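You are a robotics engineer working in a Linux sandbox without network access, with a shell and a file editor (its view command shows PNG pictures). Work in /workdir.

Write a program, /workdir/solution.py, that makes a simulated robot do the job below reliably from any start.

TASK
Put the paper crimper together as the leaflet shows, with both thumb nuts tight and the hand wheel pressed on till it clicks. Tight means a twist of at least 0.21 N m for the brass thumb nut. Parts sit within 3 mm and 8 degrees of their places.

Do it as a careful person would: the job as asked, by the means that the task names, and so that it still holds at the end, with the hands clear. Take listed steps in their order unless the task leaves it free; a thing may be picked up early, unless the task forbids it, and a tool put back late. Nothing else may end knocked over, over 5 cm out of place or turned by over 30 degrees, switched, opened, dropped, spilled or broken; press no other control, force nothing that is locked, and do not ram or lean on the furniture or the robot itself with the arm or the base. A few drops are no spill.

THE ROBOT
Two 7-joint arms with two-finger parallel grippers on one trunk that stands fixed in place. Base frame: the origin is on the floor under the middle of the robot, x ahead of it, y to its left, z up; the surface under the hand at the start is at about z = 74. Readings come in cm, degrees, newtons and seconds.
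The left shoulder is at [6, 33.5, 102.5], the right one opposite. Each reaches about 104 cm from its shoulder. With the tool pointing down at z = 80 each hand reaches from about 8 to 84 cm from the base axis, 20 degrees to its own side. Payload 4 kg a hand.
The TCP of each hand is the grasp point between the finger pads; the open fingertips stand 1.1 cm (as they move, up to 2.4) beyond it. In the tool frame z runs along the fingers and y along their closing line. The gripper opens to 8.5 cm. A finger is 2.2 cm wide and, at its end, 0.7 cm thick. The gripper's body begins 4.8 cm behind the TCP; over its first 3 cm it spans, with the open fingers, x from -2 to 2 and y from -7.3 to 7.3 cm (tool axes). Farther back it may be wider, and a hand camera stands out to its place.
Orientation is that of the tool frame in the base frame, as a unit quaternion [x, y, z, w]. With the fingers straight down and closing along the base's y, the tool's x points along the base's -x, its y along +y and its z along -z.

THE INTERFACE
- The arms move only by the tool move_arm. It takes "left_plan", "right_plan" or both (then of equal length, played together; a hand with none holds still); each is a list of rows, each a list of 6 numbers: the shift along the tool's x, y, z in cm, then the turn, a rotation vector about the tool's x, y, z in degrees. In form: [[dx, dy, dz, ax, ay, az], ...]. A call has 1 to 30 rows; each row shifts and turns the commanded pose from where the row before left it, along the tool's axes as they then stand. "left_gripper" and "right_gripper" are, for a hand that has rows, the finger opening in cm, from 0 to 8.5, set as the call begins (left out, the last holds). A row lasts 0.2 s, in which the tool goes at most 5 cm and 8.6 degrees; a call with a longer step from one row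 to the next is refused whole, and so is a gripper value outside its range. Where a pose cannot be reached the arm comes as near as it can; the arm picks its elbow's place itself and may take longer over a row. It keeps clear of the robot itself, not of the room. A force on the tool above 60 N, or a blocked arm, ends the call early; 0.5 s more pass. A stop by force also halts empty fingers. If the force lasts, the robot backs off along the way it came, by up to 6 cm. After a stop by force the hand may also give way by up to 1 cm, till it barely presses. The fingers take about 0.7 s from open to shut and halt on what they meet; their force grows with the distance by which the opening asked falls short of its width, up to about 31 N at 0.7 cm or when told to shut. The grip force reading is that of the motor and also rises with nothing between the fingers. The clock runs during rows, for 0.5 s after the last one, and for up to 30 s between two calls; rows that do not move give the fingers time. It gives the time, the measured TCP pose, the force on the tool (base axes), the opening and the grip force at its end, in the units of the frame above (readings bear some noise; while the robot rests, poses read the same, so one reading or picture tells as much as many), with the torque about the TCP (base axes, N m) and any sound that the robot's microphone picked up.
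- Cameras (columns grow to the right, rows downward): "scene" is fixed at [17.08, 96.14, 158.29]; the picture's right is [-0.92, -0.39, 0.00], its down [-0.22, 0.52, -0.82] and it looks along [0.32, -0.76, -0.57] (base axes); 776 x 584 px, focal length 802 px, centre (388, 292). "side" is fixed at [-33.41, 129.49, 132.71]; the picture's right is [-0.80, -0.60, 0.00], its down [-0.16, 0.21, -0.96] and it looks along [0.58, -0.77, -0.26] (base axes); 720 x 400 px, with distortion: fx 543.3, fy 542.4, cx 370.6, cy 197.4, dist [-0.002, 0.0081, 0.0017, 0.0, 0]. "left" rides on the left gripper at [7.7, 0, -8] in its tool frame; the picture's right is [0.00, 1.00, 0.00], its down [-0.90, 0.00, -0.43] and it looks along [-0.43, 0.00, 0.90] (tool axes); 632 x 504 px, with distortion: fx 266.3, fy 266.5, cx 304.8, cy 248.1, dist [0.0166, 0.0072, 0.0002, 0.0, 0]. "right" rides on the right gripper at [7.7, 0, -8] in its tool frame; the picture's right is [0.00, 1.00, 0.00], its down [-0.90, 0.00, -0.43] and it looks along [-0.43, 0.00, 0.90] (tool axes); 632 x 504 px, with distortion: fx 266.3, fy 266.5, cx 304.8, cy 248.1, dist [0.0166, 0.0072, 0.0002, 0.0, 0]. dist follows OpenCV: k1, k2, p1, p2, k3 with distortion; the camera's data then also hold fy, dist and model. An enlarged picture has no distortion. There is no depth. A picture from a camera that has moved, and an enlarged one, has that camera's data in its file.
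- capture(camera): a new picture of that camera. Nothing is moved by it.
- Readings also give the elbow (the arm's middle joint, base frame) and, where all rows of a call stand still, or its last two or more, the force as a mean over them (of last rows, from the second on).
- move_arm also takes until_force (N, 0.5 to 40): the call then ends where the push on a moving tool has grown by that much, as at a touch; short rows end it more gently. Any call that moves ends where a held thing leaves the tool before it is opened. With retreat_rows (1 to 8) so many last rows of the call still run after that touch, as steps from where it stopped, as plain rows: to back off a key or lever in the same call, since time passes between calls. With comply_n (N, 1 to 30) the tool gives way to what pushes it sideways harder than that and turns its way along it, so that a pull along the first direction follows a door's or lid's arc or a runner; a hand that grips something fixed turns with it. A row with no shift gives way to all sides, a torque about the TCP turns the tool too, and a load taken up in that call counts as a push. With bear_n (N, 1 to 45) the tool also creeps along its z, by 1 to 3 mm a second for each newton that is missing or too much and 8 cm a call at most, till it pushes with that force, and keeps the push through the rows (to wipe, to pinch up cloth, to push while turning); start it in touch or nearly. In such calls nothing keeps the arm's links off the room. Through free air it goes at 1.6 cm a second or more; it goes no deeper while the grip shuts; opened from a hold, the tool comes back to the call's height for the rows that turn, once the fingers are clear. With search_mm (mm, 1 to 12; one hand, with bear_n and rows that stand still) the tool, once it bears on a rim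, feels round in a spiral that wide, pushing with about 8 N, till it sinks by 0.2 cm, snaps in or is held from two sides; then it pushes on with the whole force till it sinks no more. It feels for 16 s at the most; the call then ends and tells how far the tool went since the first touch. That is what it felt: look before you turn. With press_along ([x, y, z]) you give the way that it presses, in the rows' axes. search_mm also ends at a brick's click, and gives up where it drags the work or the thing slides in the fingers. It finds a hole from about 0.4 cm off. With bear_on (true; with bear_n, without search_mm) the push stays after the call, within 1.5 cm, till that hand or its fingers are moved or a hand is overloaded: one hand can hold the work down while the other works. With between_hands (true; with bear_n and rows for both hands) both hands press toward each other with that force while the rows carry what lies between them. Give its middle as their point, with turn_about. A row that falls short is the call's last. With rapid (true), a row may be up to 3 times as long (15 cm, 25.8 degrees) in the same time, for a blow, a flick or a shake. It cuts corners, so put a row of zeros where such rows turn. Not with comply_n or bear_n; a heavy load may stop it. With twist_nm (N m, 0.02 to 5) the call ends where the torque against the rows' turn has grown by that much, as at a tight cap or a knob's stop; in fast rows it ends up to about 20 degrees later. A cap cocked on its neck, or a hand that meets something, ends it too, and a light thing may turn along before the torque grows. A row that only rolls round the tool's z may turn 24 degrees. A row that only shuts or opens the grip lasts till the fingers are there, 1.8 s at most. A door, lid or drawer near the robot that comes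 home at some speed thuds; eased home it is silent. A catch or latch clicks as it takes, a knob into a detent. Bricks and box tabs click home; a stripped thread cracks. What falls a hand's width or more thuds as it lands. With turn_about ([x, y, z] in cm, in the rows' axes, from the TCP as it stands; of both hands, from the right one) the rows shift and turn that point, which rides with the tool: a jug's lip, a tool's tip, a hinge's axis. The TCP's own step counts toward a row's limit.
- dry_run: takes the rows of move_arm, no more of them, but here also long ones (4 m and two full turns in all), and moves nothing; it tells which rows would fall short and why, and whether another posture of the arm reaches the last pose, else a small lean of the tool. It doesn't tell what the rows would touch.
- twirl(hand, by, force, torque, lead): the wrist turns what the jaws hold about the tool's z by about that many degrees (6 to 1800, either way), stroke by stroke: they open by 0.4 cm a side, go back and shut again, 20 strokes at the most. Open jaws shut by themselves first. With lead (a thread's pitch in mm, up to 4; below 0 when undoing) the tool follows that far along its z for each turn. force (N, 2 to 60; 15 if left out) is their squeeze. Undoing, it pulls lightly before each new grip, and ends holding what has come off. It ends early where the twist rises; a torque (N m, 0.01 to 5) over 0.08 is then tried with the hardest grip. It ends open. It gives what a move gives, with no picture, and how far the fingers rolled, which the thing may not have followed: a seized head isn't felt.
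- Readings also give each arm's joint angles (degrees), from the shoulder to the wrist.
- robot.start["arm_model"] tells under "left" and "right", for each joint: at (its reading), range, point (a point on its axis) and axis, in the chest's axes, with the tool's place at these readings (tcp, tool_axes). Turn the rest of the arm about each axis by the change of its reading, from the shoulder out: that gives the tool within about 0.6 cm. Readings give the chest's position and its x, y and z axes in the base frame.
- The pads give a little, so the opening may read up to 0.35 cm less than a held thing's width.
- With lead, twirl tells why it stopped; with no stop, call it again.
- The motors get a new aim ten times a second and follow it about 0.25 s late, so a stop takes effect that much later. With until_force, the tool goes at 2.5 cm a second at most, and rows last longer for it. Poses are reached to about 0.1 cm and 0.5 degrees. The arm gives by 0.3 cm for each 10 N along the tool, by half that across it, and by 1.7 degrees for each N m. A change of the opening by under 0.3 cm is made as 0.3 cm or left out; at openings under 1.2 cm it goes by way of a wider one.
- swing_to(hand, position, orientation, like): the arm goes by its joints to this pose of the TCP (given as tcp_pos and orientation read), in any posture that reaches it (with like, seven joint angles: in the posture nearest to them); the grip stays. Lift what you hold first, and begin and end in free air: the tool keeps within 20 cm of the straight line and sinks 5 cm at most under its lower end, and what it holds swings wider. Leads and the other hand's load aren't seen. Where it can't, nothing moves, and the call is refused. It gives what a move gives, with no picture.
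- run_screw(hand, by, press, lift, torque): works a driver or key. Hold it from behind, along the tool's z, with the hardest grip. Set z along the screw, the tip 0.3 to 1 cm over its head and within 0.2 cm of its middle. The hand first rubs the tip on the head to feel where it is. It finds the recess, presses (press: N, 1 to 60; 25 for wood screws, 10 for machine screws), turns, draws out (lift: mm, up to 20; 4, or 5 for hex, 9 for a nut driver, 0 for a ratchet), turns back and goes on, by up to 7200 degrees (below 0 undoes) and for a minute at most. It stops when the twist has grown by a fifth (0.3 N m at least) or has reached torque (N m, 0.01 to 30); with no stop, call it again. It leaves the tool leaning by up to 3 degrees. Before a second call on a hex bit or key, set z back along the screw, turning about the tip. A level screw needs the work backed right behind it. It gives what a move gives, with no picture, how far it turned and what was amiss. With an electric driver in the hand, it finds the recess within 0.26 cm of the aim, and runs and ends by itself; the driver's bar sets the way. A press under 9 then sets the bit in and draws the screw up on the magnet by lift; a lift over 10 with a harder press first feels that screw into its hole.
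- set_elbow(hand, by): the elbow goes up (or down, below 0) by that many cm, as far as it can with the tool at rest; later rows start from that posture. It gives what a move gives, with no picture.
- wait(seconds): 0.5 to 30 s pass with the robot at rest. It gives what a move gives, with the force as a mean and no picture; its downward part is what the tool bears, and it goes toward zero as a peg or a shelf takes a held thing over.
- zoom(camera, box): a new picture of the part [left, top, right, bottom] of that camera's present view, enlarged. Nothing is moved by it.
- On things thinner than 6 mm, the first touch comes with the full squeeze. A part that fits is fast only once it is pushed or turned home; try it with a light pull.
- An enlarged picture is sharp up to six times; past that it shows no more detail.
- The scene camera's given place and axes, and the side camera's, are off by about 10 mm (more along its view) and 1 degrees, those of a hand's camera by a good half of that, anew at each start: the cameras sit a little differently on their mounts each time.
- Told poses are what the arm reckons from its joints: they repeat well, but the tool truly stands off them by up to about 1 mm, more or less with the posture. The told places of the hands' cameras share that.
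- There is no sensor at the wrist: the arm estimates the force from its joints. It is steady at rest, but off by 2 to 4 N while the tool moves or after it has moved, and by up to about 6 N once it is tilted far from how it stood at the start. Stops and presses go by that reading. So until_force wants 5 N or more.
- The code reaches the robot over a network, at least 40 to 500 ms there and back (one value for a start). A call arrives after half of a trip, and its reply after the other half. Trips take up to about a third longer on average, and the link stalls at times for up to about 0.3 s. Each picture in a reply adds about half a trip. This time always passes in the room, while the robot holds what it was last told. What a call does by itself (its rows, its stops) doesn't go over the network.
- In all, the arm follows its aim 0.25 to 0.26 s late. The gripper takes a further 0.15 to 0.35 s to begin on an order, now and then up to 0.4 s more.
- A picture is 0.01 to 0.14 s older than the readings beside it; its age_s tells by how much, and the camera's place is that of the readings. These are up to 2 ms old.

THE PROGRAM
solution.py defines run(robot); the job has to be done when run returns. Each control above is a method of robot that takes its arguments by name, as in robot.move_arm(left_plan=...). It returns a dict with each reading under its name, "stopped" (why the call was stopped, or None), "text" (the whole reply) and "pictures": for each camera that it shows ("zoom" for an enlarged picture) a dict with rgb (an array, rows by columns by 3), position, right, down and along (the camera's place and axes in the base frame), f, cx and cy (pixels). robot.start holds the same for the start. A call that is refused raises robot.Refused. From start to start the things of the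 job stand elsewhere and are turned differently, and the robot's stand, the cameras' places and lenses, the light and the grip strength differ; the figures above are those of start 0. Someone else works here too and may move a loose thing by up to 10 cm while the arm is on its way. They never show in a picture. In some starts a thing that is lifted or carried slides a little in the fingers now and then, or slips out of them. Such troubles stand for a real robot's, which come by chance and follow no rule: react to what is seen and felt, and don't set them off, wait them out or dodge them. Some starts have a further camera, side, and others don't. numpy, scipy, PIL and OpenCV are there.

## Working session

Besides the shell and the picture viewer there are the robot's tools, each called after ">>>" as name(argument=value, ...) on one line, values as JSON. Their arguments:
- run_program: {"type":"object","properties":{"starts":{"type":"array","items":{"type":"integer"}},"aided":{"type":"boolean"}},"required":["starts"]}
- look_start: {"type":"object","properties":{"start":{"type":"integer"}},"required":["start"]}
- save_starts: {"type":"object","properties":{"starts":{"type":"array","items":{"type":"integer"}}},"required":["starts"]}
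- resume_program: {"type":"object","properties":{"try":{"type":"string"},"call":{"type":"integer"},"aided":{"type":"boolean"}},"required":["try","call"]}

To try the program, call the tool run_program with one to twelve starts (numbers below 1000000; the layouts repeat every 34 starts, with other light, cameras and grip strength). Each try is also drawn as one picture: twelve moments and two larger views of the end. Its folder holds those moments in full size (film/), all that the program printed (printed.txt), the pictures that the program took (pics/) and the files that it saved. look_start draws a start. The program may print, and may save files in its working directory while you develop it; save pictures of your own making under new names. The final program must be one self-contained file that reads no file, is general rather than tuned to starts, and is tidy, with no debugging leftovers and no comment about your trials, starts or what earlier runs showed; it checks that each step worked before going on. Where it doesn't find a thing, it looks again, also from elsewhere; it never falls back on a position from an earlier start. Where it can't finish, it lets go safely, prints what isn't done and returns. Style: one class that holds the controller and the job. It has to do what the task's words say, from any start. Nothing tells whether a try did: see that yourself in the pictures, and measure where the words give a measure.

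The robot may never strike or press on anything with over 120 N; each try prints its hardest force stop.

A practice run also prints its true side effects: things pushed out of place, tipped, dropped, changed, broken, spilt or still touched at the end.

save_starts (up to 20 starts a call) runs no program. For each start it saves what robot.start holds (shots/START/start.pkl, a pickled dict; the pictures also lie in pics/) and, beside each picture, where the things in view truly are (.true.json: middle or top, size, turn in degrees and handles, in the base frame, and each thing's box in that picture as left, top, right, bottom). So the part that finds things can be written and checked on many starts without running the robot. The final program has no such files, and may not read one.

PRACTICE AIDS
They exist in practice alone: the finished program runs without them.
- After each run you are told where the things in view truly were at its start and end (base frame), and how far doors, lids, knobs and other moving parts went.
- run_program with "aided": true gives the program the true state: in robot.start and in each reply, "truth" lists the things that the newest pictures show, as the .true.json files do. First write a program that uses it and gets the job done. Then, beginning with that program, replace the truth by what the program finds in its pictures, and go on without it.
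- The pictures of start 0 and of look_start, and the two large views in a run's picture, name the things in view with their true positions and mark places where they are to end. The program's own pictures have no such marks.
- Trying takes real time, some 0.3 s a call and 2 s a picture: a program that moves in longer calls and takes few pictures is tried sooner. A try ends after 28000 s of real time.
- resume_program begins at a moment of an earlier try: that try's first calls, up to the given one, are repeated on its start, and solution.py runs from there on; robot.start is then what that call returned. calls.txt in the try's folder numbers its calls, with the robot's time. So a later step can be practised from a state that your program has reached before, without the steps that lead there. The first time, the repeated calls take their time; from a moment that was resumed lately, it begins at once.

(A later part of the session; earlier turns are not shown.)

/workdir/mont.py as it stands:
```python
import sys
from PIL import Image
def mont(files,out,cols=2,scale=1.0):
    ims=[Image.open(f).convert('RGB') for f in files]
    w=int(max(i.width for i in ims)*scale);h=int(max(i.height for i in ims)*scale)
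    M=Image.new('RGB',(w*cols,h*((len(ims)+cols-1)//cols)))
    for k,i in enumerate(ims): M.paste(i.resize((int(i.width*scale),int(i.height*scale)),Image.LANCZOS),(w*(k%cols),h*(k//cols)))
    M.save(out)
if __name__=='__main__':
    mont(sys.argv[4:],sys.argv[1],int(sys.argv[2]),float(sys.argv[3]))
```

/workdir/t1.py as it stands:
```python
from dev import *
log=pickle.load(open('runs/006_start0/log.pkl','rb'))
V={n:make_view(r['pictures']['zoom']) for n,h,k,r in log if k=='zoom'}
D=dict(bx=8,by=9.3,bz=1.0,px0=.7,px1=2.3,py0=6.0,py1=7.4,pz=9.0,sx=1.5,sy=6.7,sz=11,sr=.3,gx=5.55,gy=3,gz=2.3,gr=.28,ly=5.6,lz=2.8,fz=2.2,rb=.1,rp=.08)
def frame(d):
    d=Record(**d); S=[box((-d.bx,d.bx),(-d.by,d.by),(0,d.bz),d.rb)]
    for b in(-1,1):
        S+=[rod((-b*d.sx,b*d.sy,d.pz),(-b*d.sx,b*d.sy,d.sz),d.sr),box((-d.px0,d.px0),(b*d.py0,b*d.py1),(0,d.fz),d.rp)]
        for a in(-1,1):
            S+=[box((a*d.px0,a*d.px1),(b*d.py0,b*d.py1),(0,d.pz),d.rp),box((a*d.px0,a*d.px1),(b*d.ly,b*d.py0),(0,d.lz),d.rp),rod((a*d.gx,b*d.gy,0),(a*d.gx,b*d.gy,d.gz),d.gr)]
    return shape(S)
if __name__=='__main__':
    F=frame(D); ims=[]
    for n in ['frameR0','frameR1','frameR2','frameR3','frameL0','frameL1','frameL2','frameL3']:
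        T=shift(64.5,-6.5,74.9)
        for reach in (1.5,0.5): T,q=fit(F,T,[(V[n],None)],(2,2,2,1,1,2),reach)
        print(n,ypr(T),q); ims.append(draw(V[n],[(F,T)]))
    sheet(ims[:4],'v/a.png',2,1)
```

```bash
cd /workdir && cat lib0.py && cat t5.py && cat t2.py && ls shots/0 shots/0/pics runs/006_start0 && cat shots/0/pics/*left*.true.json | head -c 5000
```

```text
import numpy as np
from scipy.spatial.transform import Rotation as Rot
def Rz(a): return Rot.from_euler('z',a,degrees=True).as_matrix()
def Ry(a): return Rot.from_euler('y',a,degrees=True).as_matrix()
def Rx(a): return Rot.from_euler('x',a,degrees=True).as_matrix()
DOWN=np.diag([-1.,1,-1])
class B:
    def __init__(s,robot):
        s.r=robot; s.last=robot.start
    def pose(s,h):
        return np.array(s.last[h+'_tcp_pos'],float),Rot.from_quat(s.last[h+'_orientation']).as_matrix()
    def rows(s,p0,R0,p,R,step=4.5,turn=8):
        rv=Rot.from_matrix(R0.T@R).as_rotvec()
        n=max(1,int(np.ceil(max(np.linalg.norm(p-p0)/step,np.degrees(np.linalg.norm(rv))/turn))))
        out=[];Rc=R0
        for i in range(n):
            out.append(list(Rc.T@(p-p0)/n)+list(np.degrees(rv)/n)); Rc=Rc@Rot.from_rotvec(rv/n).as_matrix()
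        return [[float(x) for x in r] for r in out]
    def go(s,h,p,R,grip=None,step=4.5,turn=8,**k):
        p=np.array(p,float);p0,R0=s.pose(h)
        rows=s.rows(p0,R0,p,R,step,turn)
        for i in range(0,len(rows),30):
            a={h+'_plan':rows[i:i+30]}
            if grip is not None:a[h+'_gripper']=grip
            s.last=s.r.move_arm(**a,**k)
        p1,R1=s.pose(h)
        print('go',h,p,'err',np.round(p1-p,2),np.round(np.degrees(Rot.from_matrix(R1@R.T).as_rotvec()),2),s.last['stopped'],s.last[h+'_wrist_force'],s.last[h+'_joint angles'],list(s.last['pictures']))
        return s.last
from dev import *
import collections
S=collections.defaultdict(list)
def feat(c):
    c=np.log(np.maximum(c,1)+4.); return np.stack([c[...,0]-c[...,1],c[...,2]-c[...,1],c[...,1]],-1)
for s in range(20):
  for h in('left','right'):
    v=loadpic(f'shots/{s}/pics/000_{h}.png'); th=json.load(open(f'shots/{s}/pics/000_{h}.true.json'))['things']
    F=feat(cv2.blur(v.rgb,(3,3)).astype(np.float32))
    g=np.array([[x,y,74] for x in range(30,44) for y in range(-50,50,2)]); p=project(v,g); p=p[((p>0)&(p<[631,300])).all(1)]
    if len(p)<100: continue
    tb=sample(F,p); t=np.median(tb,0); S['table'].extend(tb[::20]-t); S['_abs'].append(t)
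    for o in th:
        b=o['box']; c=np.array([(b[0]+b[2])/2,(b[1]+b[3])/2])
        if c[1]>295 or b[0]<2 or b[2]>629: continue
        n=o['name']; C=np.array(o['centre'])
        if 'board' in n: continue
        if 'nut' in n: c=c+[(b[2]-b[0])*.25,0]
        if 'frame' in n:
            c=project(v,C+[-5.5,0,-4.5]); S['mat'].append(sample(F,project(v,np.array([C+[-3,-13,-5.5],C+[-3,13,-5.5],C+[11,0,-5.5]]))).max(0)*0+np.median(sample(F,project(v,np.array([C+[dx,dy,-5.5] for dx in range(-6,2) for dy in(-25,-20,-13,13,20,25)]))),0)-t)
        S[n].append(sample(F,c[None])[0]-t)
for k,a in S.items():
    a=np.array(a); print(f'{k:26s}',len(a),'med',np.median(a,0),'p5',np.percentile(a,5,axis=0),'p95',np.percentile(a,95,axis=0))
from t1 import *
names=['frameR0','frameR1','frameR2','frameR3','frameL1','frameL2','frameL3']
views=[V[n] for n in names]; Ts=[]
F=frame(D)
for v in views:
    T=shift(64.5,-6.5,74.9)
    for reach in (1.5,0.5): T,q=fit(F,T,[(v,None)],(2,2,2,1,1,2),reach)
    Ts.append(T)
F=tune(frame,D,[k for k in D if k not in('bx','by','bz','rb','rp')],views,Ts,4,.3)
sheet([draw(v,[(F,T)]) for v,T in list(zip(views,Ts))[:4]],'v/a.png',2,1)
runs/006_start0:
bear0.png
bear1.png
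bear2.png
bear3.png
bridge0.png
calls.txt
film
film.png
frameL0.png
frameL1.png
frameL2.png
frameL3.png
frameR0.png
frameR1.png
frameR2.png
frameR3.png
log.pkl
nut0.png
nut1.png
pics
printed.txt
purple0.png
solution.py
teal0.png
wheel0.png
wheel1.png
wood0.png

shots/0:
pics
start.pkl

shots/0/pics:
000_left.json
000_left.png
000_left.true.json
000_right.json
000_right.png
000_right.true.json
000_scene.json
000_scene.png
000_scene.true.json
000_side.json
000_side.png
000_side.true.json
{"time_s": 0.0, "things": [{"name": "wooden feed block", "centre": [58.5, 11.5, 76.6], "size": [9.6, 4.2, 3.4], "yaw": -90.0, "tilt": 0, "foot_top_z": [74.9, 78.3], "box": [267, 257, 334, 292]}, {"name": "wooden feed block", "centre": [58.9, -31.3, 76.6], "size": [9.6, 4.2, 3.4], "yaw": 105.0, "tilt": 0, "foot_top_z": [74.9, 78.3], "box": [-24, 253, 62, 303]}, {"name": "purple crimping roller", "centre": [78.8, 17.0, 76.7], "size": [3.0, 3.0, 18.0], "yaw": -4.0, "tilt": 90, "foot_top_z": [75.2, 78.2], "box": [282, 360, 381, 378]}, {"name": "teal crimping roller", "centre": [78.8, -30.1, 76.7], "size": [3.0, 3.0, 20.2], "yaw": 0.0, "tilt": 90, "foot_top_z": [75.2, 78.2], "box": [12, 362, 110, 382]}, {"name": "bearing block", "centre": [57.3, 31.1, 75.4], "size": [3.7, 2.2, 1.9], "yaw": 81.0, "tilt": 17, "foot_top_z": [74.0, 76.9], "box": [412, 255, 445, 273]}, {"name": "bearing block", "centre": [65.4, 32.3, 75.1], "size": [3.7, 2.2, 1.9], "yaw": 147.0, "tilt": 90, "foot_top_z": [74.0, 76.2], "box": [411, 291, 439, 317]}, {"name": "bearing block", "centre": [53.0, 9.1, 75.0], "size": [3.7, 2.2, 1.9], "yaw": -80.0, "tilt": 0, "foot_top_z": [74.0, 75.9], "box": [270, 226, 298, 248]}, {"name": "bearing block", "centre": [63.5, 22.2, 75.9], "size": [3.7, 2.2, 1.9], "yaw": 126.0, "tilt": 0, "foot_top_z":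 [74.9, 76.8], "box": [353, 285, 381, 311]}, {"name": "crimper bridge", "centre": [71.5, 17.0, 76.3], "size": [16.0, 4.8, 0.8], "yaw": -90.0, "tilt": 0, "foot_top_z": [75.9, 76.7], "box": [286, 325, 381, 349]}, {"name": "brass thumb nut", "centre": [66.1, -27.9, 75.6], "size": [2.8, 2.8, 1.5], "yaw": -127.0, "tilt": 0, "foot_top_z": [74.9, 76.4], "box": [49, 303, 74, 322]}, {"name": "brass thumb nut", "centre": [63.3, 6.4, 75.6], "size": [2.8, 2.8, 1.5], "yaw": -2.0, "tilt": 0, "foot_top_z": [74.9, 76.4], "box": [261, 288, 278, 307]}, {"name": "red hand wheel", "centre": [70.0, -37.4, 77.1], "size": [4.4, 4.4, 1.8], "yaw": 0.0, "tilt": 90, "foot_top_z": [74.7, 79.5], "box": [-20, 323, 23, 352]}, {"name": "crimper frame", "centre": [64.5, -6.5, 80.4], "size": [18.6, 16.0, 11.0], "yaw": -90.0, "tilt": 0, "foot_top_z": [74.9, 85.9], "box": [108, 259, 253, 360]}, {"name": "crimper project board", "centre": [69.0, -6.5, 75.7], "size": [72.0, 28.0, 3.4], "yaw": -90.0, "tilt": 0, "foot_top_z": [74.0, 77.4], "box": [-27, 247, 419, 383]}]}
```

View /workdir/start0/pics/000_scene.png

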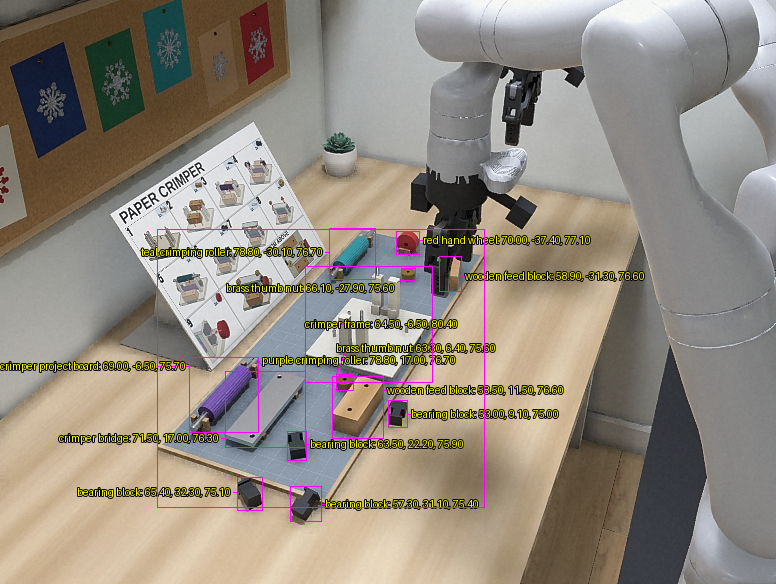

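```bash
cd /workdir && cat t1.py t3.py t4.py && ls v && sed -i "s/b=o\['box'\]; c=/b=o.get('box')\n        if not b: continue\n        c=/" t5.py && python3 t5.py; python3 mont.py v/m.png 4 0.5 $(for s in 0 1 2 3 4 5 6 7 8 9 10 11; do echo shots/$s/pics/000_left.png; done)
```

```text
from dev import *
log=pickle.load(open('runs/006_start0/log.pkl','rb'))
V={n:make_view(r['pictures']['zoom']) for n,h,k,r in log if k=='zoom'}
D=dict(bx=8,by=9.3,bz=1.0,px0=.7,px1=2.3,py0=6.0,py1=7.4,pz=9.0,sx=1.5,sy=6.7,sz=11,sr=.3,gx=5.55,gy=3,gz=2.3,gr=.28,ly=5.6,lz=2.8,fz=2.2,rb=.1,rp=.08)
def frame(d):
    d=Record(**d); S=[box((-d.bx,d.bx),(-d.by,d.by),(0,d.bz),d.rb)]
    for b in(-1,1):
        S+=[rod((-b*d.sx,b*d.sy,d.pz),(-b*d.sx,b*d.sy,d.sz),d.sr),box((-d.px0,d.px0),(b*d.py0,b*d.py1),(0,d.fz),d.rp)]
        for a in(-1,1):
            S+=[box((a*d.px0,a*d.px1),(b*d.py0,b*d.py1),(0,d.pz),d.rp),box((a*d.px0,a*d.px1),(b*d.ly,b*d.py0),(0,d.lz),d.rp),rod((a*d.gx,b*d.gy,0),(a*d.gx,b*d.gy,d.gz),d.gr)]
    return shape(S)
if __name__=='__main__':
    F=frame(D); ims=[]
    for n in ['frameR0','frameR1','frameR2','frameR3','frameL0','frameL1','frameL2','frameL3']:
        T=shift(64.5,-6.5,74.9)
        for reach in (1.5,0.5): T,q=fit(F,T,[(V[n],None)],(2,2,2,1,1,2),reach)
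        print(n,ypr(T),q); ims.append(draw(V[n],[(F,T)]))
    sheet(ims[:4],'v/a.png',2,1)
from t1 import *
D.update({'bx': 8, 'by': 9.3, 'bz': 1.2, 'px0': 0.64, 'px1': 2.4, 'py0': 6.0, 'py1': 7.4, 'pz': 9.07, 'sx': 1.52, 'sy': 6.7, 'sz': 10.9, 'sr': 0.3, 'gx': 5.5, 'gy': 3.0, 'gz': 2.58, 'gr': 0.3, 'ly': 5.5, 'lz': 3.27, 'fz': 2.7, 'rb': 0.1, 'rp': 0.08})
vs=loadpic('runs/002_start0/pics/006_zoom.png'); F=frame(D)
best=None
for dx in(-2,0,2):
  for dz in(-2,0,2):
    T=shift(64.5+dx,-6.5,74.9+dz)
    for reach in (1.5,0.5): T,q=fit(F,T,[(vs,None)],(3,3,3,1,1,2),reach)
    if best is None or q>best[0]: best=(q,T)
Ts=[best[1]]; 
F=tune(frame,D,['bz','pz','lz','fz','gz','sz','rb','rp','px0','px1'],[vs],Ts,3,.2)
ims=[draw(vs,[(F,Ts[0])])]
def corr(h):
    # crude camera correction from the frame fits
    return None
def bearing(d):
    d=Record(**d); return shape([box((-d.w,d.w),(d.hy,1.85),(-d.h,d.h),d.r),box((-d.n,d.n),(d.fy,d.hy),(-d.h,d.h),d.r),box((-d.w,d.w),(-1.85,d.fy),(-d.h,d.h),d.r)],step=.15)
def start(F,v,T0,sig=(1,1,1,3,3,5),lat=.7):
    best=None
    for dx in(-lat,0,lat):
      for dy in(-lat,0,lat):
        T,q=fit(F,shift(dx,dy,0)@T0,[(v,None)],sig,.7)
        T,q=fit(F,T,[(v,None)],sig,.3)
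        if best is None or q>best[0]: best=(q,T)
    return best[1]
def job(make,D,free,names,T0,span=.15):
    F=make(D); views=[V[n] for n in names]; Ts=[start(F,v,T0) for v in views]
    F=tune(make,D,free,views,Ts,3,span); ims.extend(draw(v,[(F,T)]) for v,T in zip(views[:2],Ts))
L=shift(-.4,.1,1.4); R=shift(.3,.45,.3)
job(bearing,dict(w=1.1,h=.95,hy=.1,fy=-1.5,n=.57,r=.05),['w','h','hy','fy','n','r'],['bear0','bear1','bear2'],shift(-.5,0,1.1)@shift(53,9.1,74.95)@turn(EZ,-170))
job(lambda d:shape([box((-2.1,2.1),(-4.8,4.8),(-1.7,1.7),d['r'])],[((0,s*d['y'],1.7),EZ,d['hr']) for s in(-1,1)]),dict(r=.02,y=3,hr=.37),['y','hr'],['wood0'],L@shift(58.5,11.5,76.6))
job(lambda d:shape([box((-2.4,2.4),(-8,8),(-.4,.4))],[((-s*d['x'],s*d['y'],.4),EZ,d['hr']) for s in(-1,1)]),dict(x=1.52,y=6.7,hr=.38),['x','y','hr'],['bridge0'],L@shift(71.5,17,76.3))
job(lambda d:shape([rod((0,-d['l'],0),(0,d['l'],0),d['R']),rod((0,-9,0),(0,9,0),d['s'])]),dict(l=5.4,R=1.48,s=.6),['l','R','s'],['purple0'],L@shift(78.8,17,76.7))
job(lambda d:shape([rod((0,-d['l'],0),(0,d['l'],0),d['R']),rod((0,-d['e'],0),(0,9,0),d['s']),rod((0,-11.2,0),(0,0,0),d['t'])]),dict(l=5.4,R=1.48,s=.6,e=9.4,t=.45),['l','R','s','e','t'],['teal0'],R@shift(78.8,-29,76.7),.25)
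job(lambda d:shape([rod((0,-d['l'],0),(0,d['l'],0),2.2)],[((0,s*d['l'],0),s*EY,d['hr']) for s in(-1,1)],.2),dict(l=.9,hr=.45),['l','hr'],['wheel1','wheel0'],R@shift(70,-37.4,77.1))
job(lambda d:shape([rod((0,0,-d['h']),(0,0,d['h']),1.4,12)],[((0,0,d['h']),EZ,d['hr'])],.2),dict(h=.75,hr=.33),['h','hr'],['nut1'],R@shift(66.1,-27.9,75.65)@turn(EZ,-127+15))
sheet(ims,'v/a.png',3,.75)
from t1 import *
D.update({'bx': 8, 'by': 9.3, 'bz': 1.2, 'px0': 0.64, 'px1': 2.4, 'py0': 6.0, 'py1': 7.4, 'pz': 9.07, 'sx': 1.52, 'sy': 6.7, 'sz': 10.9, 'sr': 0.3, 'gx': 5.5, 'gy': 3.0, 'gz': 2.58, 'gr': 0.3, 'ly': 5.5, 'lz': 3.27, 'fz': 2.7, 'rb': 0.1, 'rp': 0.08})
vs=loadpic('runs/002_start0/pics/006_zoom.png'); F=frame(D)
T=shift(61.933+.33,-1.097-.8,76.386-1.9)
for reach in (1.,0.5): T,q=fit(F,T,[(vs,None)],(3,3,3,1,1,2),reach)
Ts=[T]
F=tune(frame,D,['bz','pz','lz','fz','gz','sz','rb','rp','px0','px1'],[vs],Ts,3,.2)
sheet([draw(vs,[(F,Ts[0])],1.5)],'v/a.png',1)
log=pickle.load(open('runs/007_start0/log.pkl','rb')); st=log[0][1]
def fk(m,q):
    T=np.eye(4); P=[];A=[]
    for p,a,d in zip(m['point'],m['axis'],np.array(q)-m['at']):
        p=np.array(p)+[0,0,102.49]; a=unit(np.array(a)); P.append(apply(T,p));A.append(T[:3,:3]@a)
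        T=T@pose(p)@turn(a,d)@pose(-p)
    T=T@pose(np.array(m['tcp'])+[0,0,102.49],Rotation.from_matrix(np.array(m['tool_axes']).T).as_matrix())
    P=np.array(P);A=np.array(A)
    return T,np.r_[np.cross(A,T[:3,3]-P).T,A.T],P
def track(m,q,goal,n=20):
    q=np.array(q,float); T0=fk(m,q)[0]; tw=offset(T0,goal)
    for i in range(1,n+1):
        G=nudged(T0,tw*i/n)
        for _ in range(2):
            T,J,_=fk(m,q); q+=np.degrees(np.linalg.pinv(J)@offset(T,G))
    return q
q={h:st[h+'_joint angles'] for h in('left','right')}
for e in log:
    if e[0]=='go':
        _,h,p,R,r=e; m=st['arm_model'][h]
        G=pose(r[h+'_tcp_pos'],Rotation.from_quat(r[h+'_orientation']).as_matrix())
        pr=track(m,q[h],G); q[h]=r[h+'_joint angles']
        T,J,P=fk(m,q[h])
        print(h,np.round(pr-q[h],1),'fk err',np.round(offset(T,G)[:3],2),np.round(np.linalg.norm(P[5]-P[1]),2),q[h][3])
for h in('left','right'):
    m=st['arm_model'][h]
    for j4 in (2,10,20,30):
        T,J,P=fk(m,[0,0,0,j4,0,0,0]); print(h,j4,np.linalg.norm(P[5]-P[1]))
    T,J,P=fk(m,np.zeros(7)); print(P,J[3:].T,T)
a.png
b.png
l1.png
l2.png
l3.png
table                      894 med [-0.  0.  0.] p5 [-0.022 -0.061 -0.338] p95 [0.03  0.046 0.135]
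_abs                       40 med [ 0.137 -0.191  5.079] p5 [ 0.097 -0.252  4.918] p95 [ 0.237 -0.126  5.269]
wooden feed block          48 med [ 0.092 -0.105 -0.153] p5 [ 0.047 -0.17  -0.621] p95 [ 0.127 -0.012 -0.032]
bearing block              79 med [-0.128  0.257 -0.995] p5 [-0.146  0.21  -1.604] p95 [-0.102  0.282 -0.744]
brass thumb nut            40 med [ 0.079 -0.561 -0.354] p5 [ 0.01  -0.683 -0.828] p95 [ 0.163 -0.405  0.238]
mat                        22 med [-0.195  0.256 -0.269] p5 [-0.204  0.237 -0.356] p95 [-0.189  0.269 -0.178]
crimper frame              22 med [-0.103  0.14   0.2  ] p5 [-0.114  0.126  0.148] p95 [-0.097  0.157  0.236]
crimper bridge             7 med [-0.112  0.21  -0.089] p5 [-0.123  0.185 -0.156] p95 [-0.108  0.218  0.021]
red hand wheel             7 med [ 0.863  0.206 -0.972] p5 [ 0.803  0.174 -1.045] p95 [ 0.894  0.229 -0.895]
```

View /workdir/v/m.png

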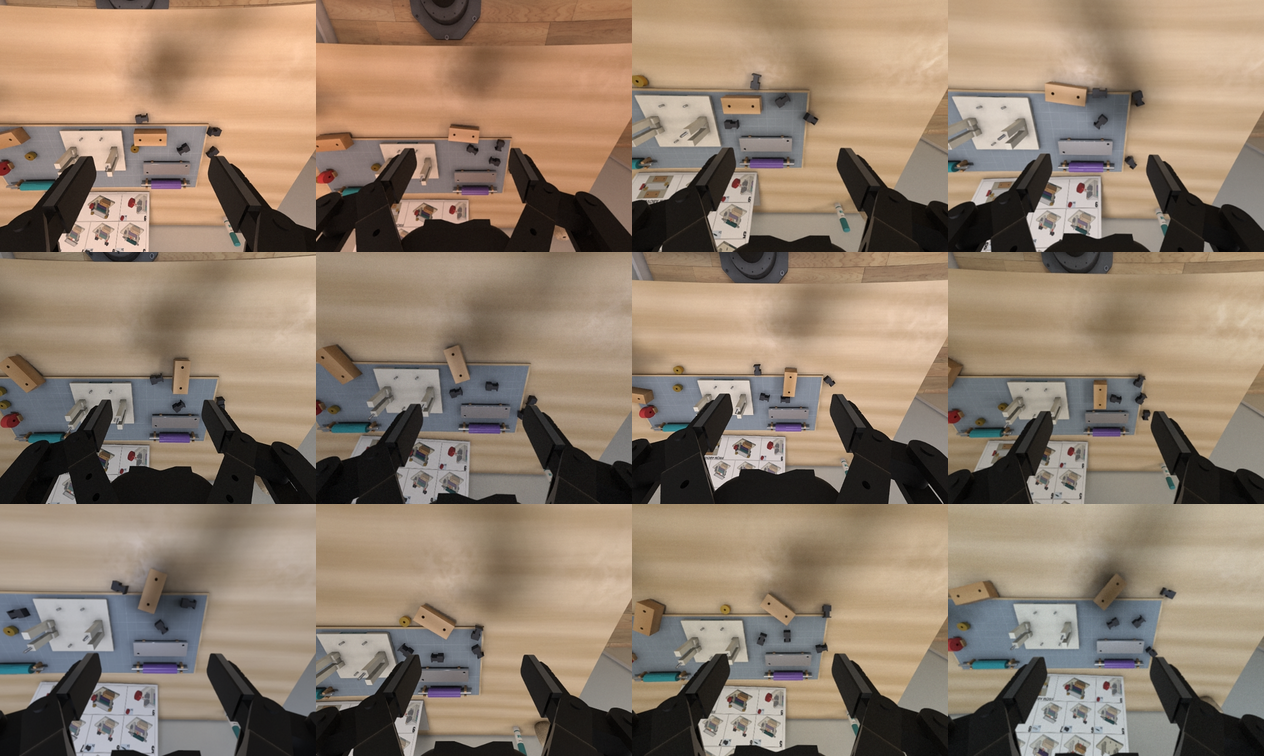

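View /workdir/v/l1.png

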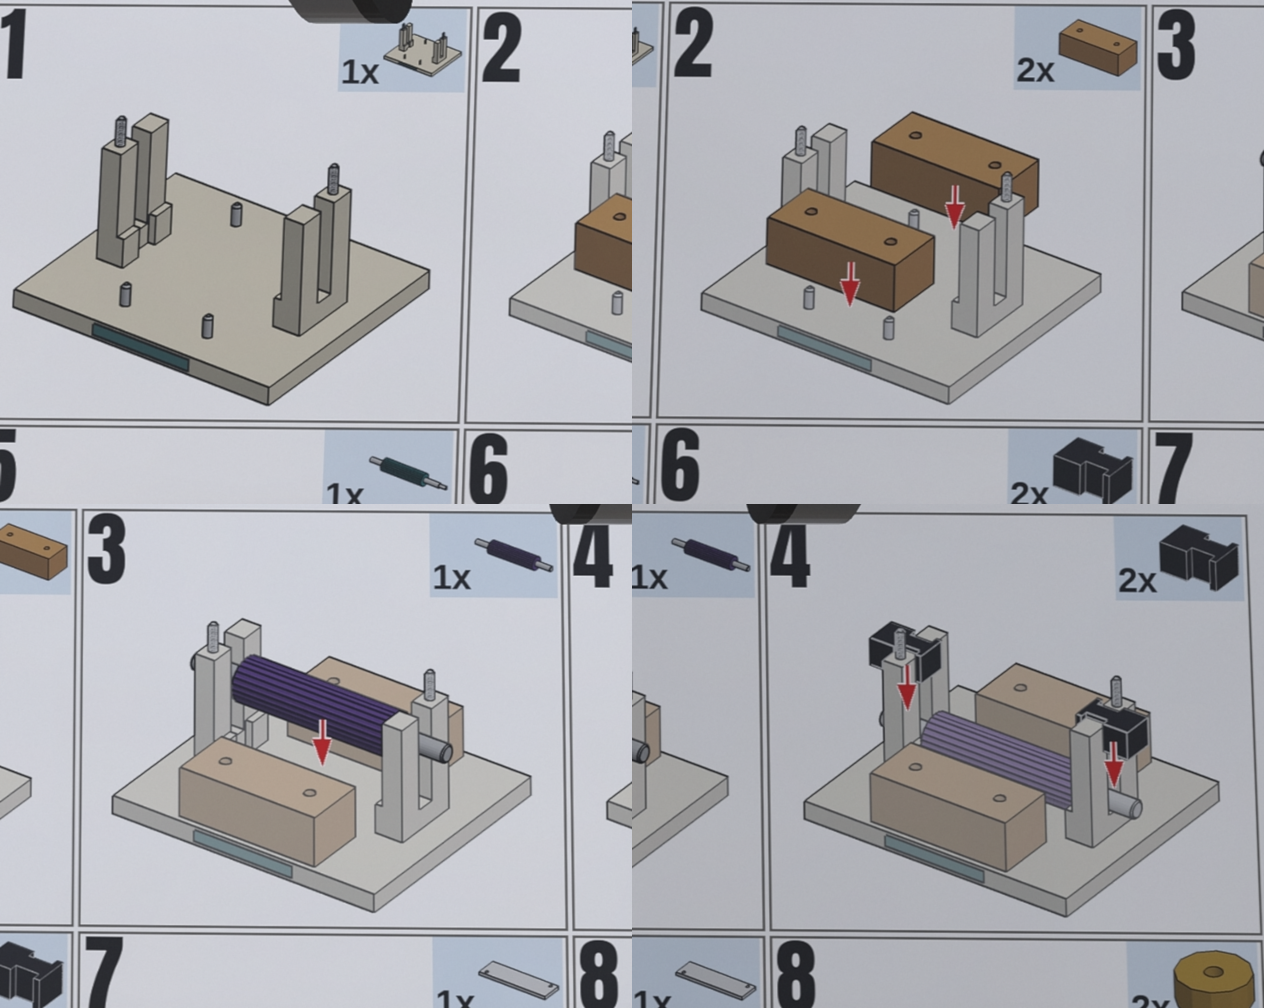

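View /workdir/v/l2.png

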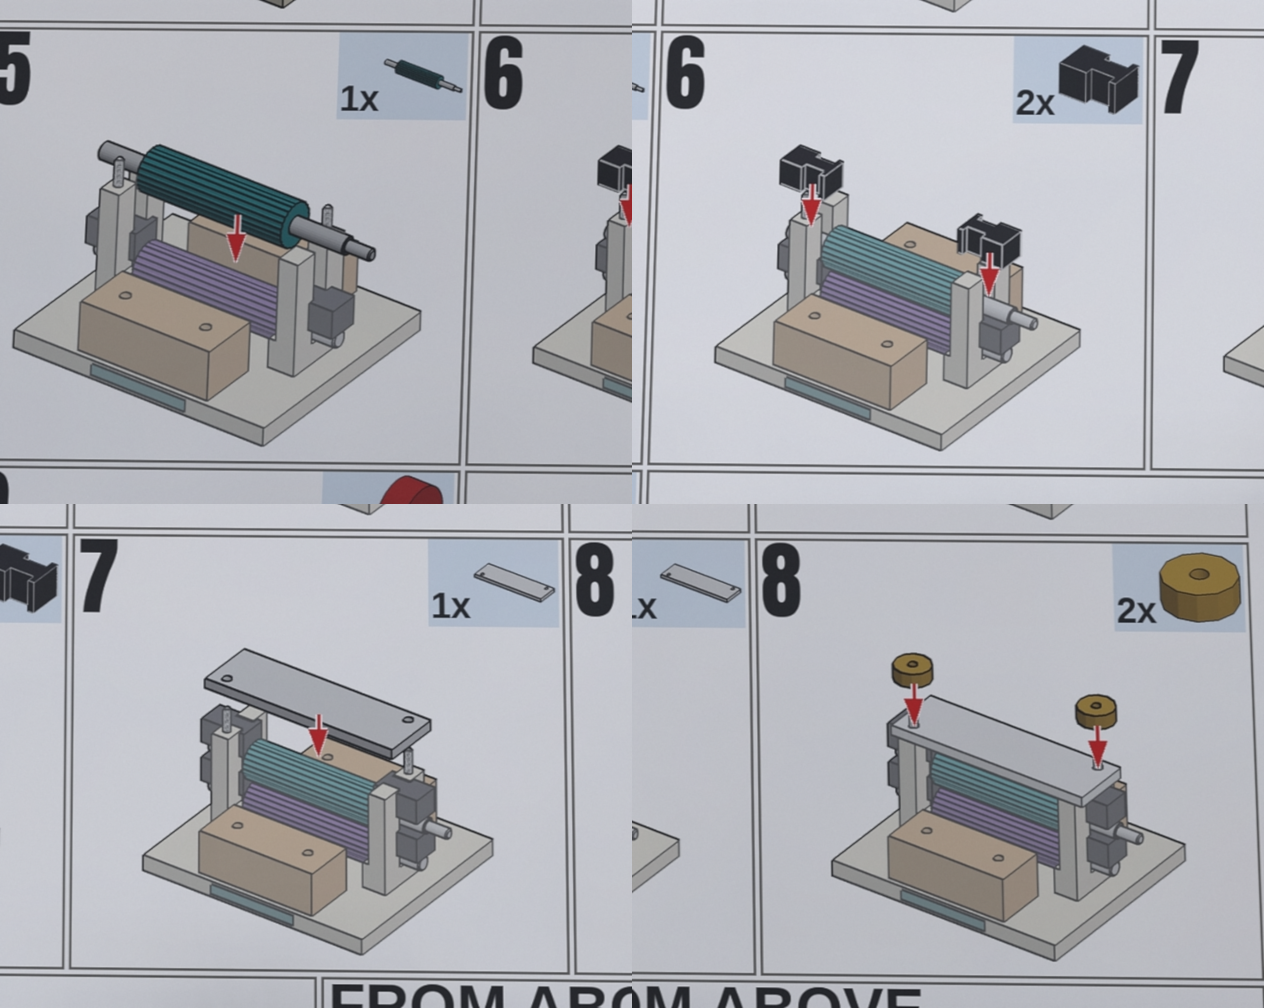

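View /workdir/v/l3.png

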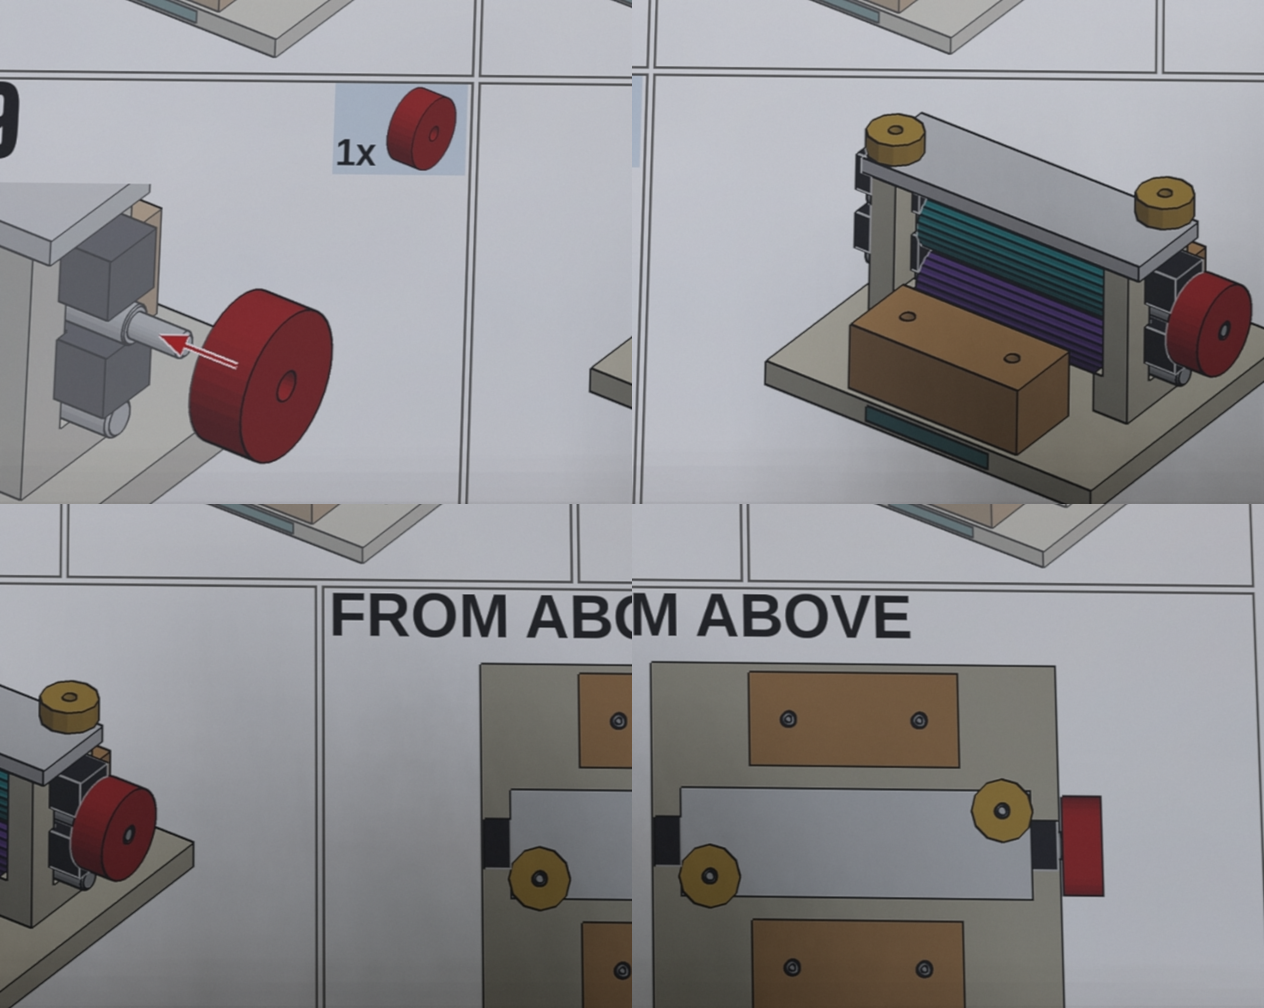

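```bash
cd /workdir && cat > t6.py <<'E'
from dev import *
for s in range(20):
    th={}
    for f in glob.glob(f'shots/{s}/pics/*.true.json'):
        for o in json.load(open(f))['things']: th[(o['name'],tuple(o['centre']))]=o
    B=[o for o in th.values() if 'board' in o['name']][0]['centre']
    print('==',s,'board',B[:2], 'n',len(th))
    out=[]
    for (n,c),o in sorted(th.items()):
        if any(k in n for k in('bearing','wooden','nut')):
            out.append(f"{n[:4]}({c[0]-B[0]:.0f},{c[1]-B[1]:.0f},{c[2]:.1f}) y{o['yaw']:.0f} t{o['tilt']}")
        elif any(k in n for k in('roller','bridge','wheel','frame')):
            out.append(f"{n[:3]}{n.split()[-1][:2]}({c[0]-B[0]:.1f},{c[1]-B[1]:.1f}) y{o['yaw']:.0f}")
    print('  '+'; '.join(out))
E
python3 t6.py
```

```text
== 0 board [69.0, -6.5] n 14
  bear(-16,16,75.0) y-80 t0; bear(-12,38,75.4) y81 t17; bear(-6,29,75.9) y126 t0; bear(-4,39,75.1) y147 t90; bras(-6,13,75.6) y-2 t0; bras(-3,-21,75.6) y-127 t0; cribr(2.5,23.5) y-90; crifr(-4.5,0.0) y-90; purro(9.8,23.5) y-4; redwh(1.0,-30.9) y0; tearo(9.8,-23.6) y0; wood(-10,18,76.6) y-90 t0; wood(-10,-25,76.6) y105 t0
== 1 board [74.0, -6.5] n 14
  bear(-12,32,75.9) y165 t0; bear(-10,22,75.9) y-122 t0; bear(-5,30,75.9) y71 t0; bear(-1,38,75.1) y171 t90; bras(-2,-14,75.6) y8 t0; bras(4,-36,75.6) y148 t0; cribr(2.5,23.5) y-90; crifr(-4.5,0.0) y-90; purro(9.8,23.5) y-1; redwh(1.0,-30.9) y0; tearo(9.8,-23.6) y4; wood(-16,19,76.2) y-96 t15; wood(-14,-24,76.6) y95 t0
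== 2 board [64.0, 8.5] n 14
  bear(-16,22,75.0) y-13 t0; bear(-11,29,75.9) y-56 t0; bear(-6,37,75.6) y-125 t21; bear(-4,14,75.9) y-90 t0; bras(-16,-8,74.7) y149 t0; bras(-13,-14,75.6) y-168 t0; cribr(2.5,23.5) y-90; crifr(-4.5,0.0) y-90; purro(9.8,23.5) y-4; redwh(1.0,-30.9) y0; tearo(9.8,-23.6) y0; wood(-13,-24,76.6) y-17 t0; wood(-10,18,76.6) y-90 t0
== 3 board [64.0, 8.5] n 14
  bear(-14,28,75.9) y-90 t0; bear(-12,38,75.0) y-159 t0; bear(-6,28,75.9) y139 t0; bear(9,38,75.3) y-144 t29; bras(-10,-16,75.6) y-79 t0; bras(6,-38,74.7) y162 t0; cribr(2.5,23.5) y-90; crifr(-4.5,0.0) y-90; purro(9.8,23.5) y-3; redwh(1.0,-30.9) y0; tearo(9.8,-23.6) y1; wood(-14,20,76.6) y83 t0; wood(-10,-30,76.6) y-133 t0
== 4 board [74.0, 3.5] n 14
  bear(-14,17,75.9) y-73 t0; bear(-5,38,75.1) y11 t90; bear(-4,24,75.9) y-49 t0; bear(2,37,75.6) y95 t22; bras(-10,-31,75.6) y45 t0; bras(-4,-32,75.6) y104 t0; cribr(2.5,23.5) y-90; crifr(-4.5,0.0) y-90; purro(9.8,23.5) y-2; redwh(1.0,-30.9) y0; tearo(9.8,-23.6) y3; wood(-16,-21,76.4) y-146 t8; wood(-15,24,76.5) y179 t9
== 5 board [64.0, -6.5] n 14
  bear(-7,25,75.9) y-94 t0; bear(-5,14,75.9) y-70 t0; bear(-1,39,75.1) y170 t90; bear(4,37,75.7) y93 t29; bras(-16,-29,74.7) y1 t0; bras(2,-26,75.6) y-18 t0; cribr(2.5,23.5) y-90; crifr(-4.5,0.0) y-90; purro(9.8,23.5) y-4; redwh(1.0,-30.9) y0; tearo(9.8,-23.6) y1; wood(-14,15,76.6) y-161 t10; wood(-14,-18,76.6) y28 t0
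== 6 board [69.0, -1.5] n 14
  bear(-16,12,75.0) y2 t0; bear(-12,38,75.0) y-131 t0; bear(-5,14,75.9) y-105 t0; bear(-4,22,75.9) y90 t0; bras(-16,-15,74.7) y24 t0; bras(-9,-17,75.6) y-153 t0; cribr(2.5,23.5) y-90; crifr(-4.5,0.0) y-90; purro(9.8,23.5) y-3; redwh(1.0,-30.9) y0; tearo(9.8,-23.6) y2; wood(-12,24,76.6) y-4 t0; wood(-7,-33,76.6) y77 t0Traceback (most recent call last):
  File "/workdir/t6.py", line 6, in <module>
    B=[o for o in th.values() if 'board' in o['name']][0]['centre']
      ~~~~~~~~~~~~~~~~~~~~~~~~~~~~~~~~~~~~~~~~~~~~~~~~^^^
IndexError: list index out of range
```

```bash
cd /workdir && sed -i "s/B=\[o for o in th.values() if 'board' in o\['name'\]\]\[0\]\['centre'\]/B=np.add([o for o in th.values() if 'frame' in o['name']][0]['centre'],[4.5,0,0])/" t6.py && python3 t6.py | sed -e 's/cribr(2.5,23.5) y-90; crifr(-4.5,0.0) y-90; //' -e 's/redwh(1.0,-30.9) y0; //' | tail -n 26
```

```text
== 7 board [69.  -6.5] n 13
  bear(-13,34,75.9) y-25 t0; bear(-6,35,75.9) y-28 t0; bear(-6,26,75.9) y-105 t0; bear(2,39,75.0) y176 t0; bras(-2,-14,75.6) y-49 t0; bras(5,-24,75.6) y-93 t0; purro(9.8,23.5) y-5; tearo(9.8,-23.6) y1; wood(-15,-27,76.4) y141 t9; wood(-8,21,76.6) y180 t0
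== 8 board [64.  -1.5] n 14
  bear(-15,13,75.4) y-110 t16; bear(-11,30,75.9) y-97 t0; bear(-8,-14,75.9) y100 t0; bear(-5,24,75.9) y-140 t0; bras(-11,-24,75.6) y12 t0; bras(-3,-19,75.6) y32 t0; purro(9.8,23.5) y-1; tearo(9.8,-23.6) y4; wood(-14,21,76.6) y161 t10; wood(-10,-31,76.6) y25 t0
== 9 board [74.   3.5] n 14
  bear(-13,34,75.9) y-21 t0; bear(-7,13,75.9) y41 t0; bear(-6,34,75.9) y-147 t0; bear(-4,22,75.9) y90 t0; bras(-16,14,74.7) y73 t0; bras(-13,-29,75.6) y-173 t0; purro(9.8,23.5) y-5; tearo(9.8,-23.6) y0; wood(-16,23,76.3) y-123 t8; wood(-12,-18,76.6) y-144 t0
== 10 board [69.   3.5] n 14
  bear(-15,35,75.5) y-178 t21; bear(-7,23,75.9) y-178 t0; bear(-6,15,75.9) y-23 t0; bear(-2,35,75.9) y-77 t0; bras(-16,4,74.7) y70 t0; bras(-12,-31,75.6) y-175 t0; purro(9.8,23.5) y-4; tearo(9.8,-23.6) y1; wood(-16,20,76.3) y53 t8; wood(-14,-18,76.6) y149 t0
== 11 board [64.   8.5] n 14
  bear(-16,37,75.0) y70 t0; bear(-7,29,75.9) y-46 t0; bear(-6,21,75.9) y121 t0; bear(5,35,75.9) y49 t0; bras(-8,-35,75.6) y-21 t0; bras(-5,-27,75.6) y-113 t0; purro(9.8,23.5) y-2; tearo(9.8,-23.6) y3; wood(-16,19,76.3) y139 t8; wood(-15,-19,76.3) y-76 t12
== 12 board [59.  -1.5] n 14
  bear(-16,-11,75.0) y-10 t0; bear(-11,31,75.9) y80 t0; bear(-3,29,75.9) y73 t0; bear(15,30,75.5) y34 t20; bras(-10,-29,75.6) y-166 t0; bras(2,-37,74.9) y28 t15; purro(9.8,23.5) y-5; tearo(9.8,-23.6) y1; wood(-9,19,76.6) y-99 t0; wood(-5,-17,76.6) y-35 t0
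== 13 board [69.  -1.5] n 14
  bear(-12,37,75.6) y68 t23; bear(-5,19,75.9) y105 t0; bear(-4,14,75.9) y-90 t0; bear(-1,38,75.1) y12 t90; bras(-8,-28,75.6) y-4 t0; bras(3,-23,75.6) y26 t0; purro(9.8,23.5) y-1; tearo(9.8,-23.6) y4; wood(-14,15,76.6) y16 t10; wood(-13,-22,76.6) y-166 t0
== 14 board [74.   3.5] n 14
  bear(-15,27,75.4) y108 t16; bear(-5,16,75.9) y163 t0; bear(-4,22,75.9) y90 t0; bear(2,35,75.9) y30 t0; bras(-13,-26,75.6) y-96 t0; bras(-5,-38,74.7) y142 t0; purro(9.8,23.5) y-5; tearo(9.8,-23.6) y0; wood(-15,17,76.4) y28 t8; wood(-14,-14,76.6) y-170 t0
== 15 board [64.   8.5] n 14
  bear(-13,38,75.1) y173 t90; bear(-9,29,75.9) y-173 t0; bear(-6,19,75.9) y65 t0; bear(-3,14,75.9) y148 t0; bras(-13,-29,75.6) y98 t0; bras(-8,-37,74.7) y-17 t0; purro(9.8,23.5) y-4; tearo(9.8,-23.6) y0; wood(-16,-17,76.3) y122 t9; wood(-15,18,76.4) y-122 t10
== 16 board [64.   3.5] n 14
  bear(-16,31,75.3) y-41 t28; bear(-5,29,75.9) y-139 t0; bear(-4,22,75.9) y90 t0; bear(-2,36,75.9) y-154 t0; bras(-12,-32,75.6) y135 t0; bras(4,-35,75.6) y18 t0; purro(9.8,23.5) y-1; tearo(9.8,-23.6) y3; wood(-15,22,76.5) y144 t9; wood(-11,-21,76.6) y-111 t0
== 17 board [64.   3.5] n 14
  bear(-10,30,75.9) y23 t0; bear(-9,36,75.9) y-72 t0; bear(2,36,75.9) y-126 t0; bear(16,31,75.0) y-101 t0; bras(-16,-19,74.7) y-79 t0; bras(-10,-31,75.6) y128 t0; purro(9.8,23.5) y-4; tearo(9.8,-23.6) y2; wood(-16,18,76.4) y44 t8; wood(-0,-24,76.6) y91 t0
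== 18 board [64.  -1.5] n 14
  bear(-16,19,75.3) y46 t29; bear(-15,25,75.5) y130 t18; bear(-9,29,75.9) y-149 t0; bear(-8,21,75.9) y123 t0; bras(-15,-23,74.9) y-139 t20; bras(-6,-23,75.6) y-47 t0; purro(9.8,23.5) y-3; tearo(9.8,-23.6) y3; wood(-14,37,76.3) y176 t17; wood(-8,-35,76.6) y18 t0
== 19 board [64.  -1.5] n 14
  bear(-9,25,75.9) y1 t0; bear(-6,35,75.9) y172 t0; bear(-4,22,75.9) y90 t0; bear(-4,13,75.9) y172 t0; bras(-5,-20,75.6) y102 t0; bras(0,-24,75.6) y-168 t0; purro(9.8,23.5) y-3; tearo(9.8,-23.6) y2; wood(-13,-24,76.6) y38 t0; wood(-13,18,76.6) y-171 t0
```

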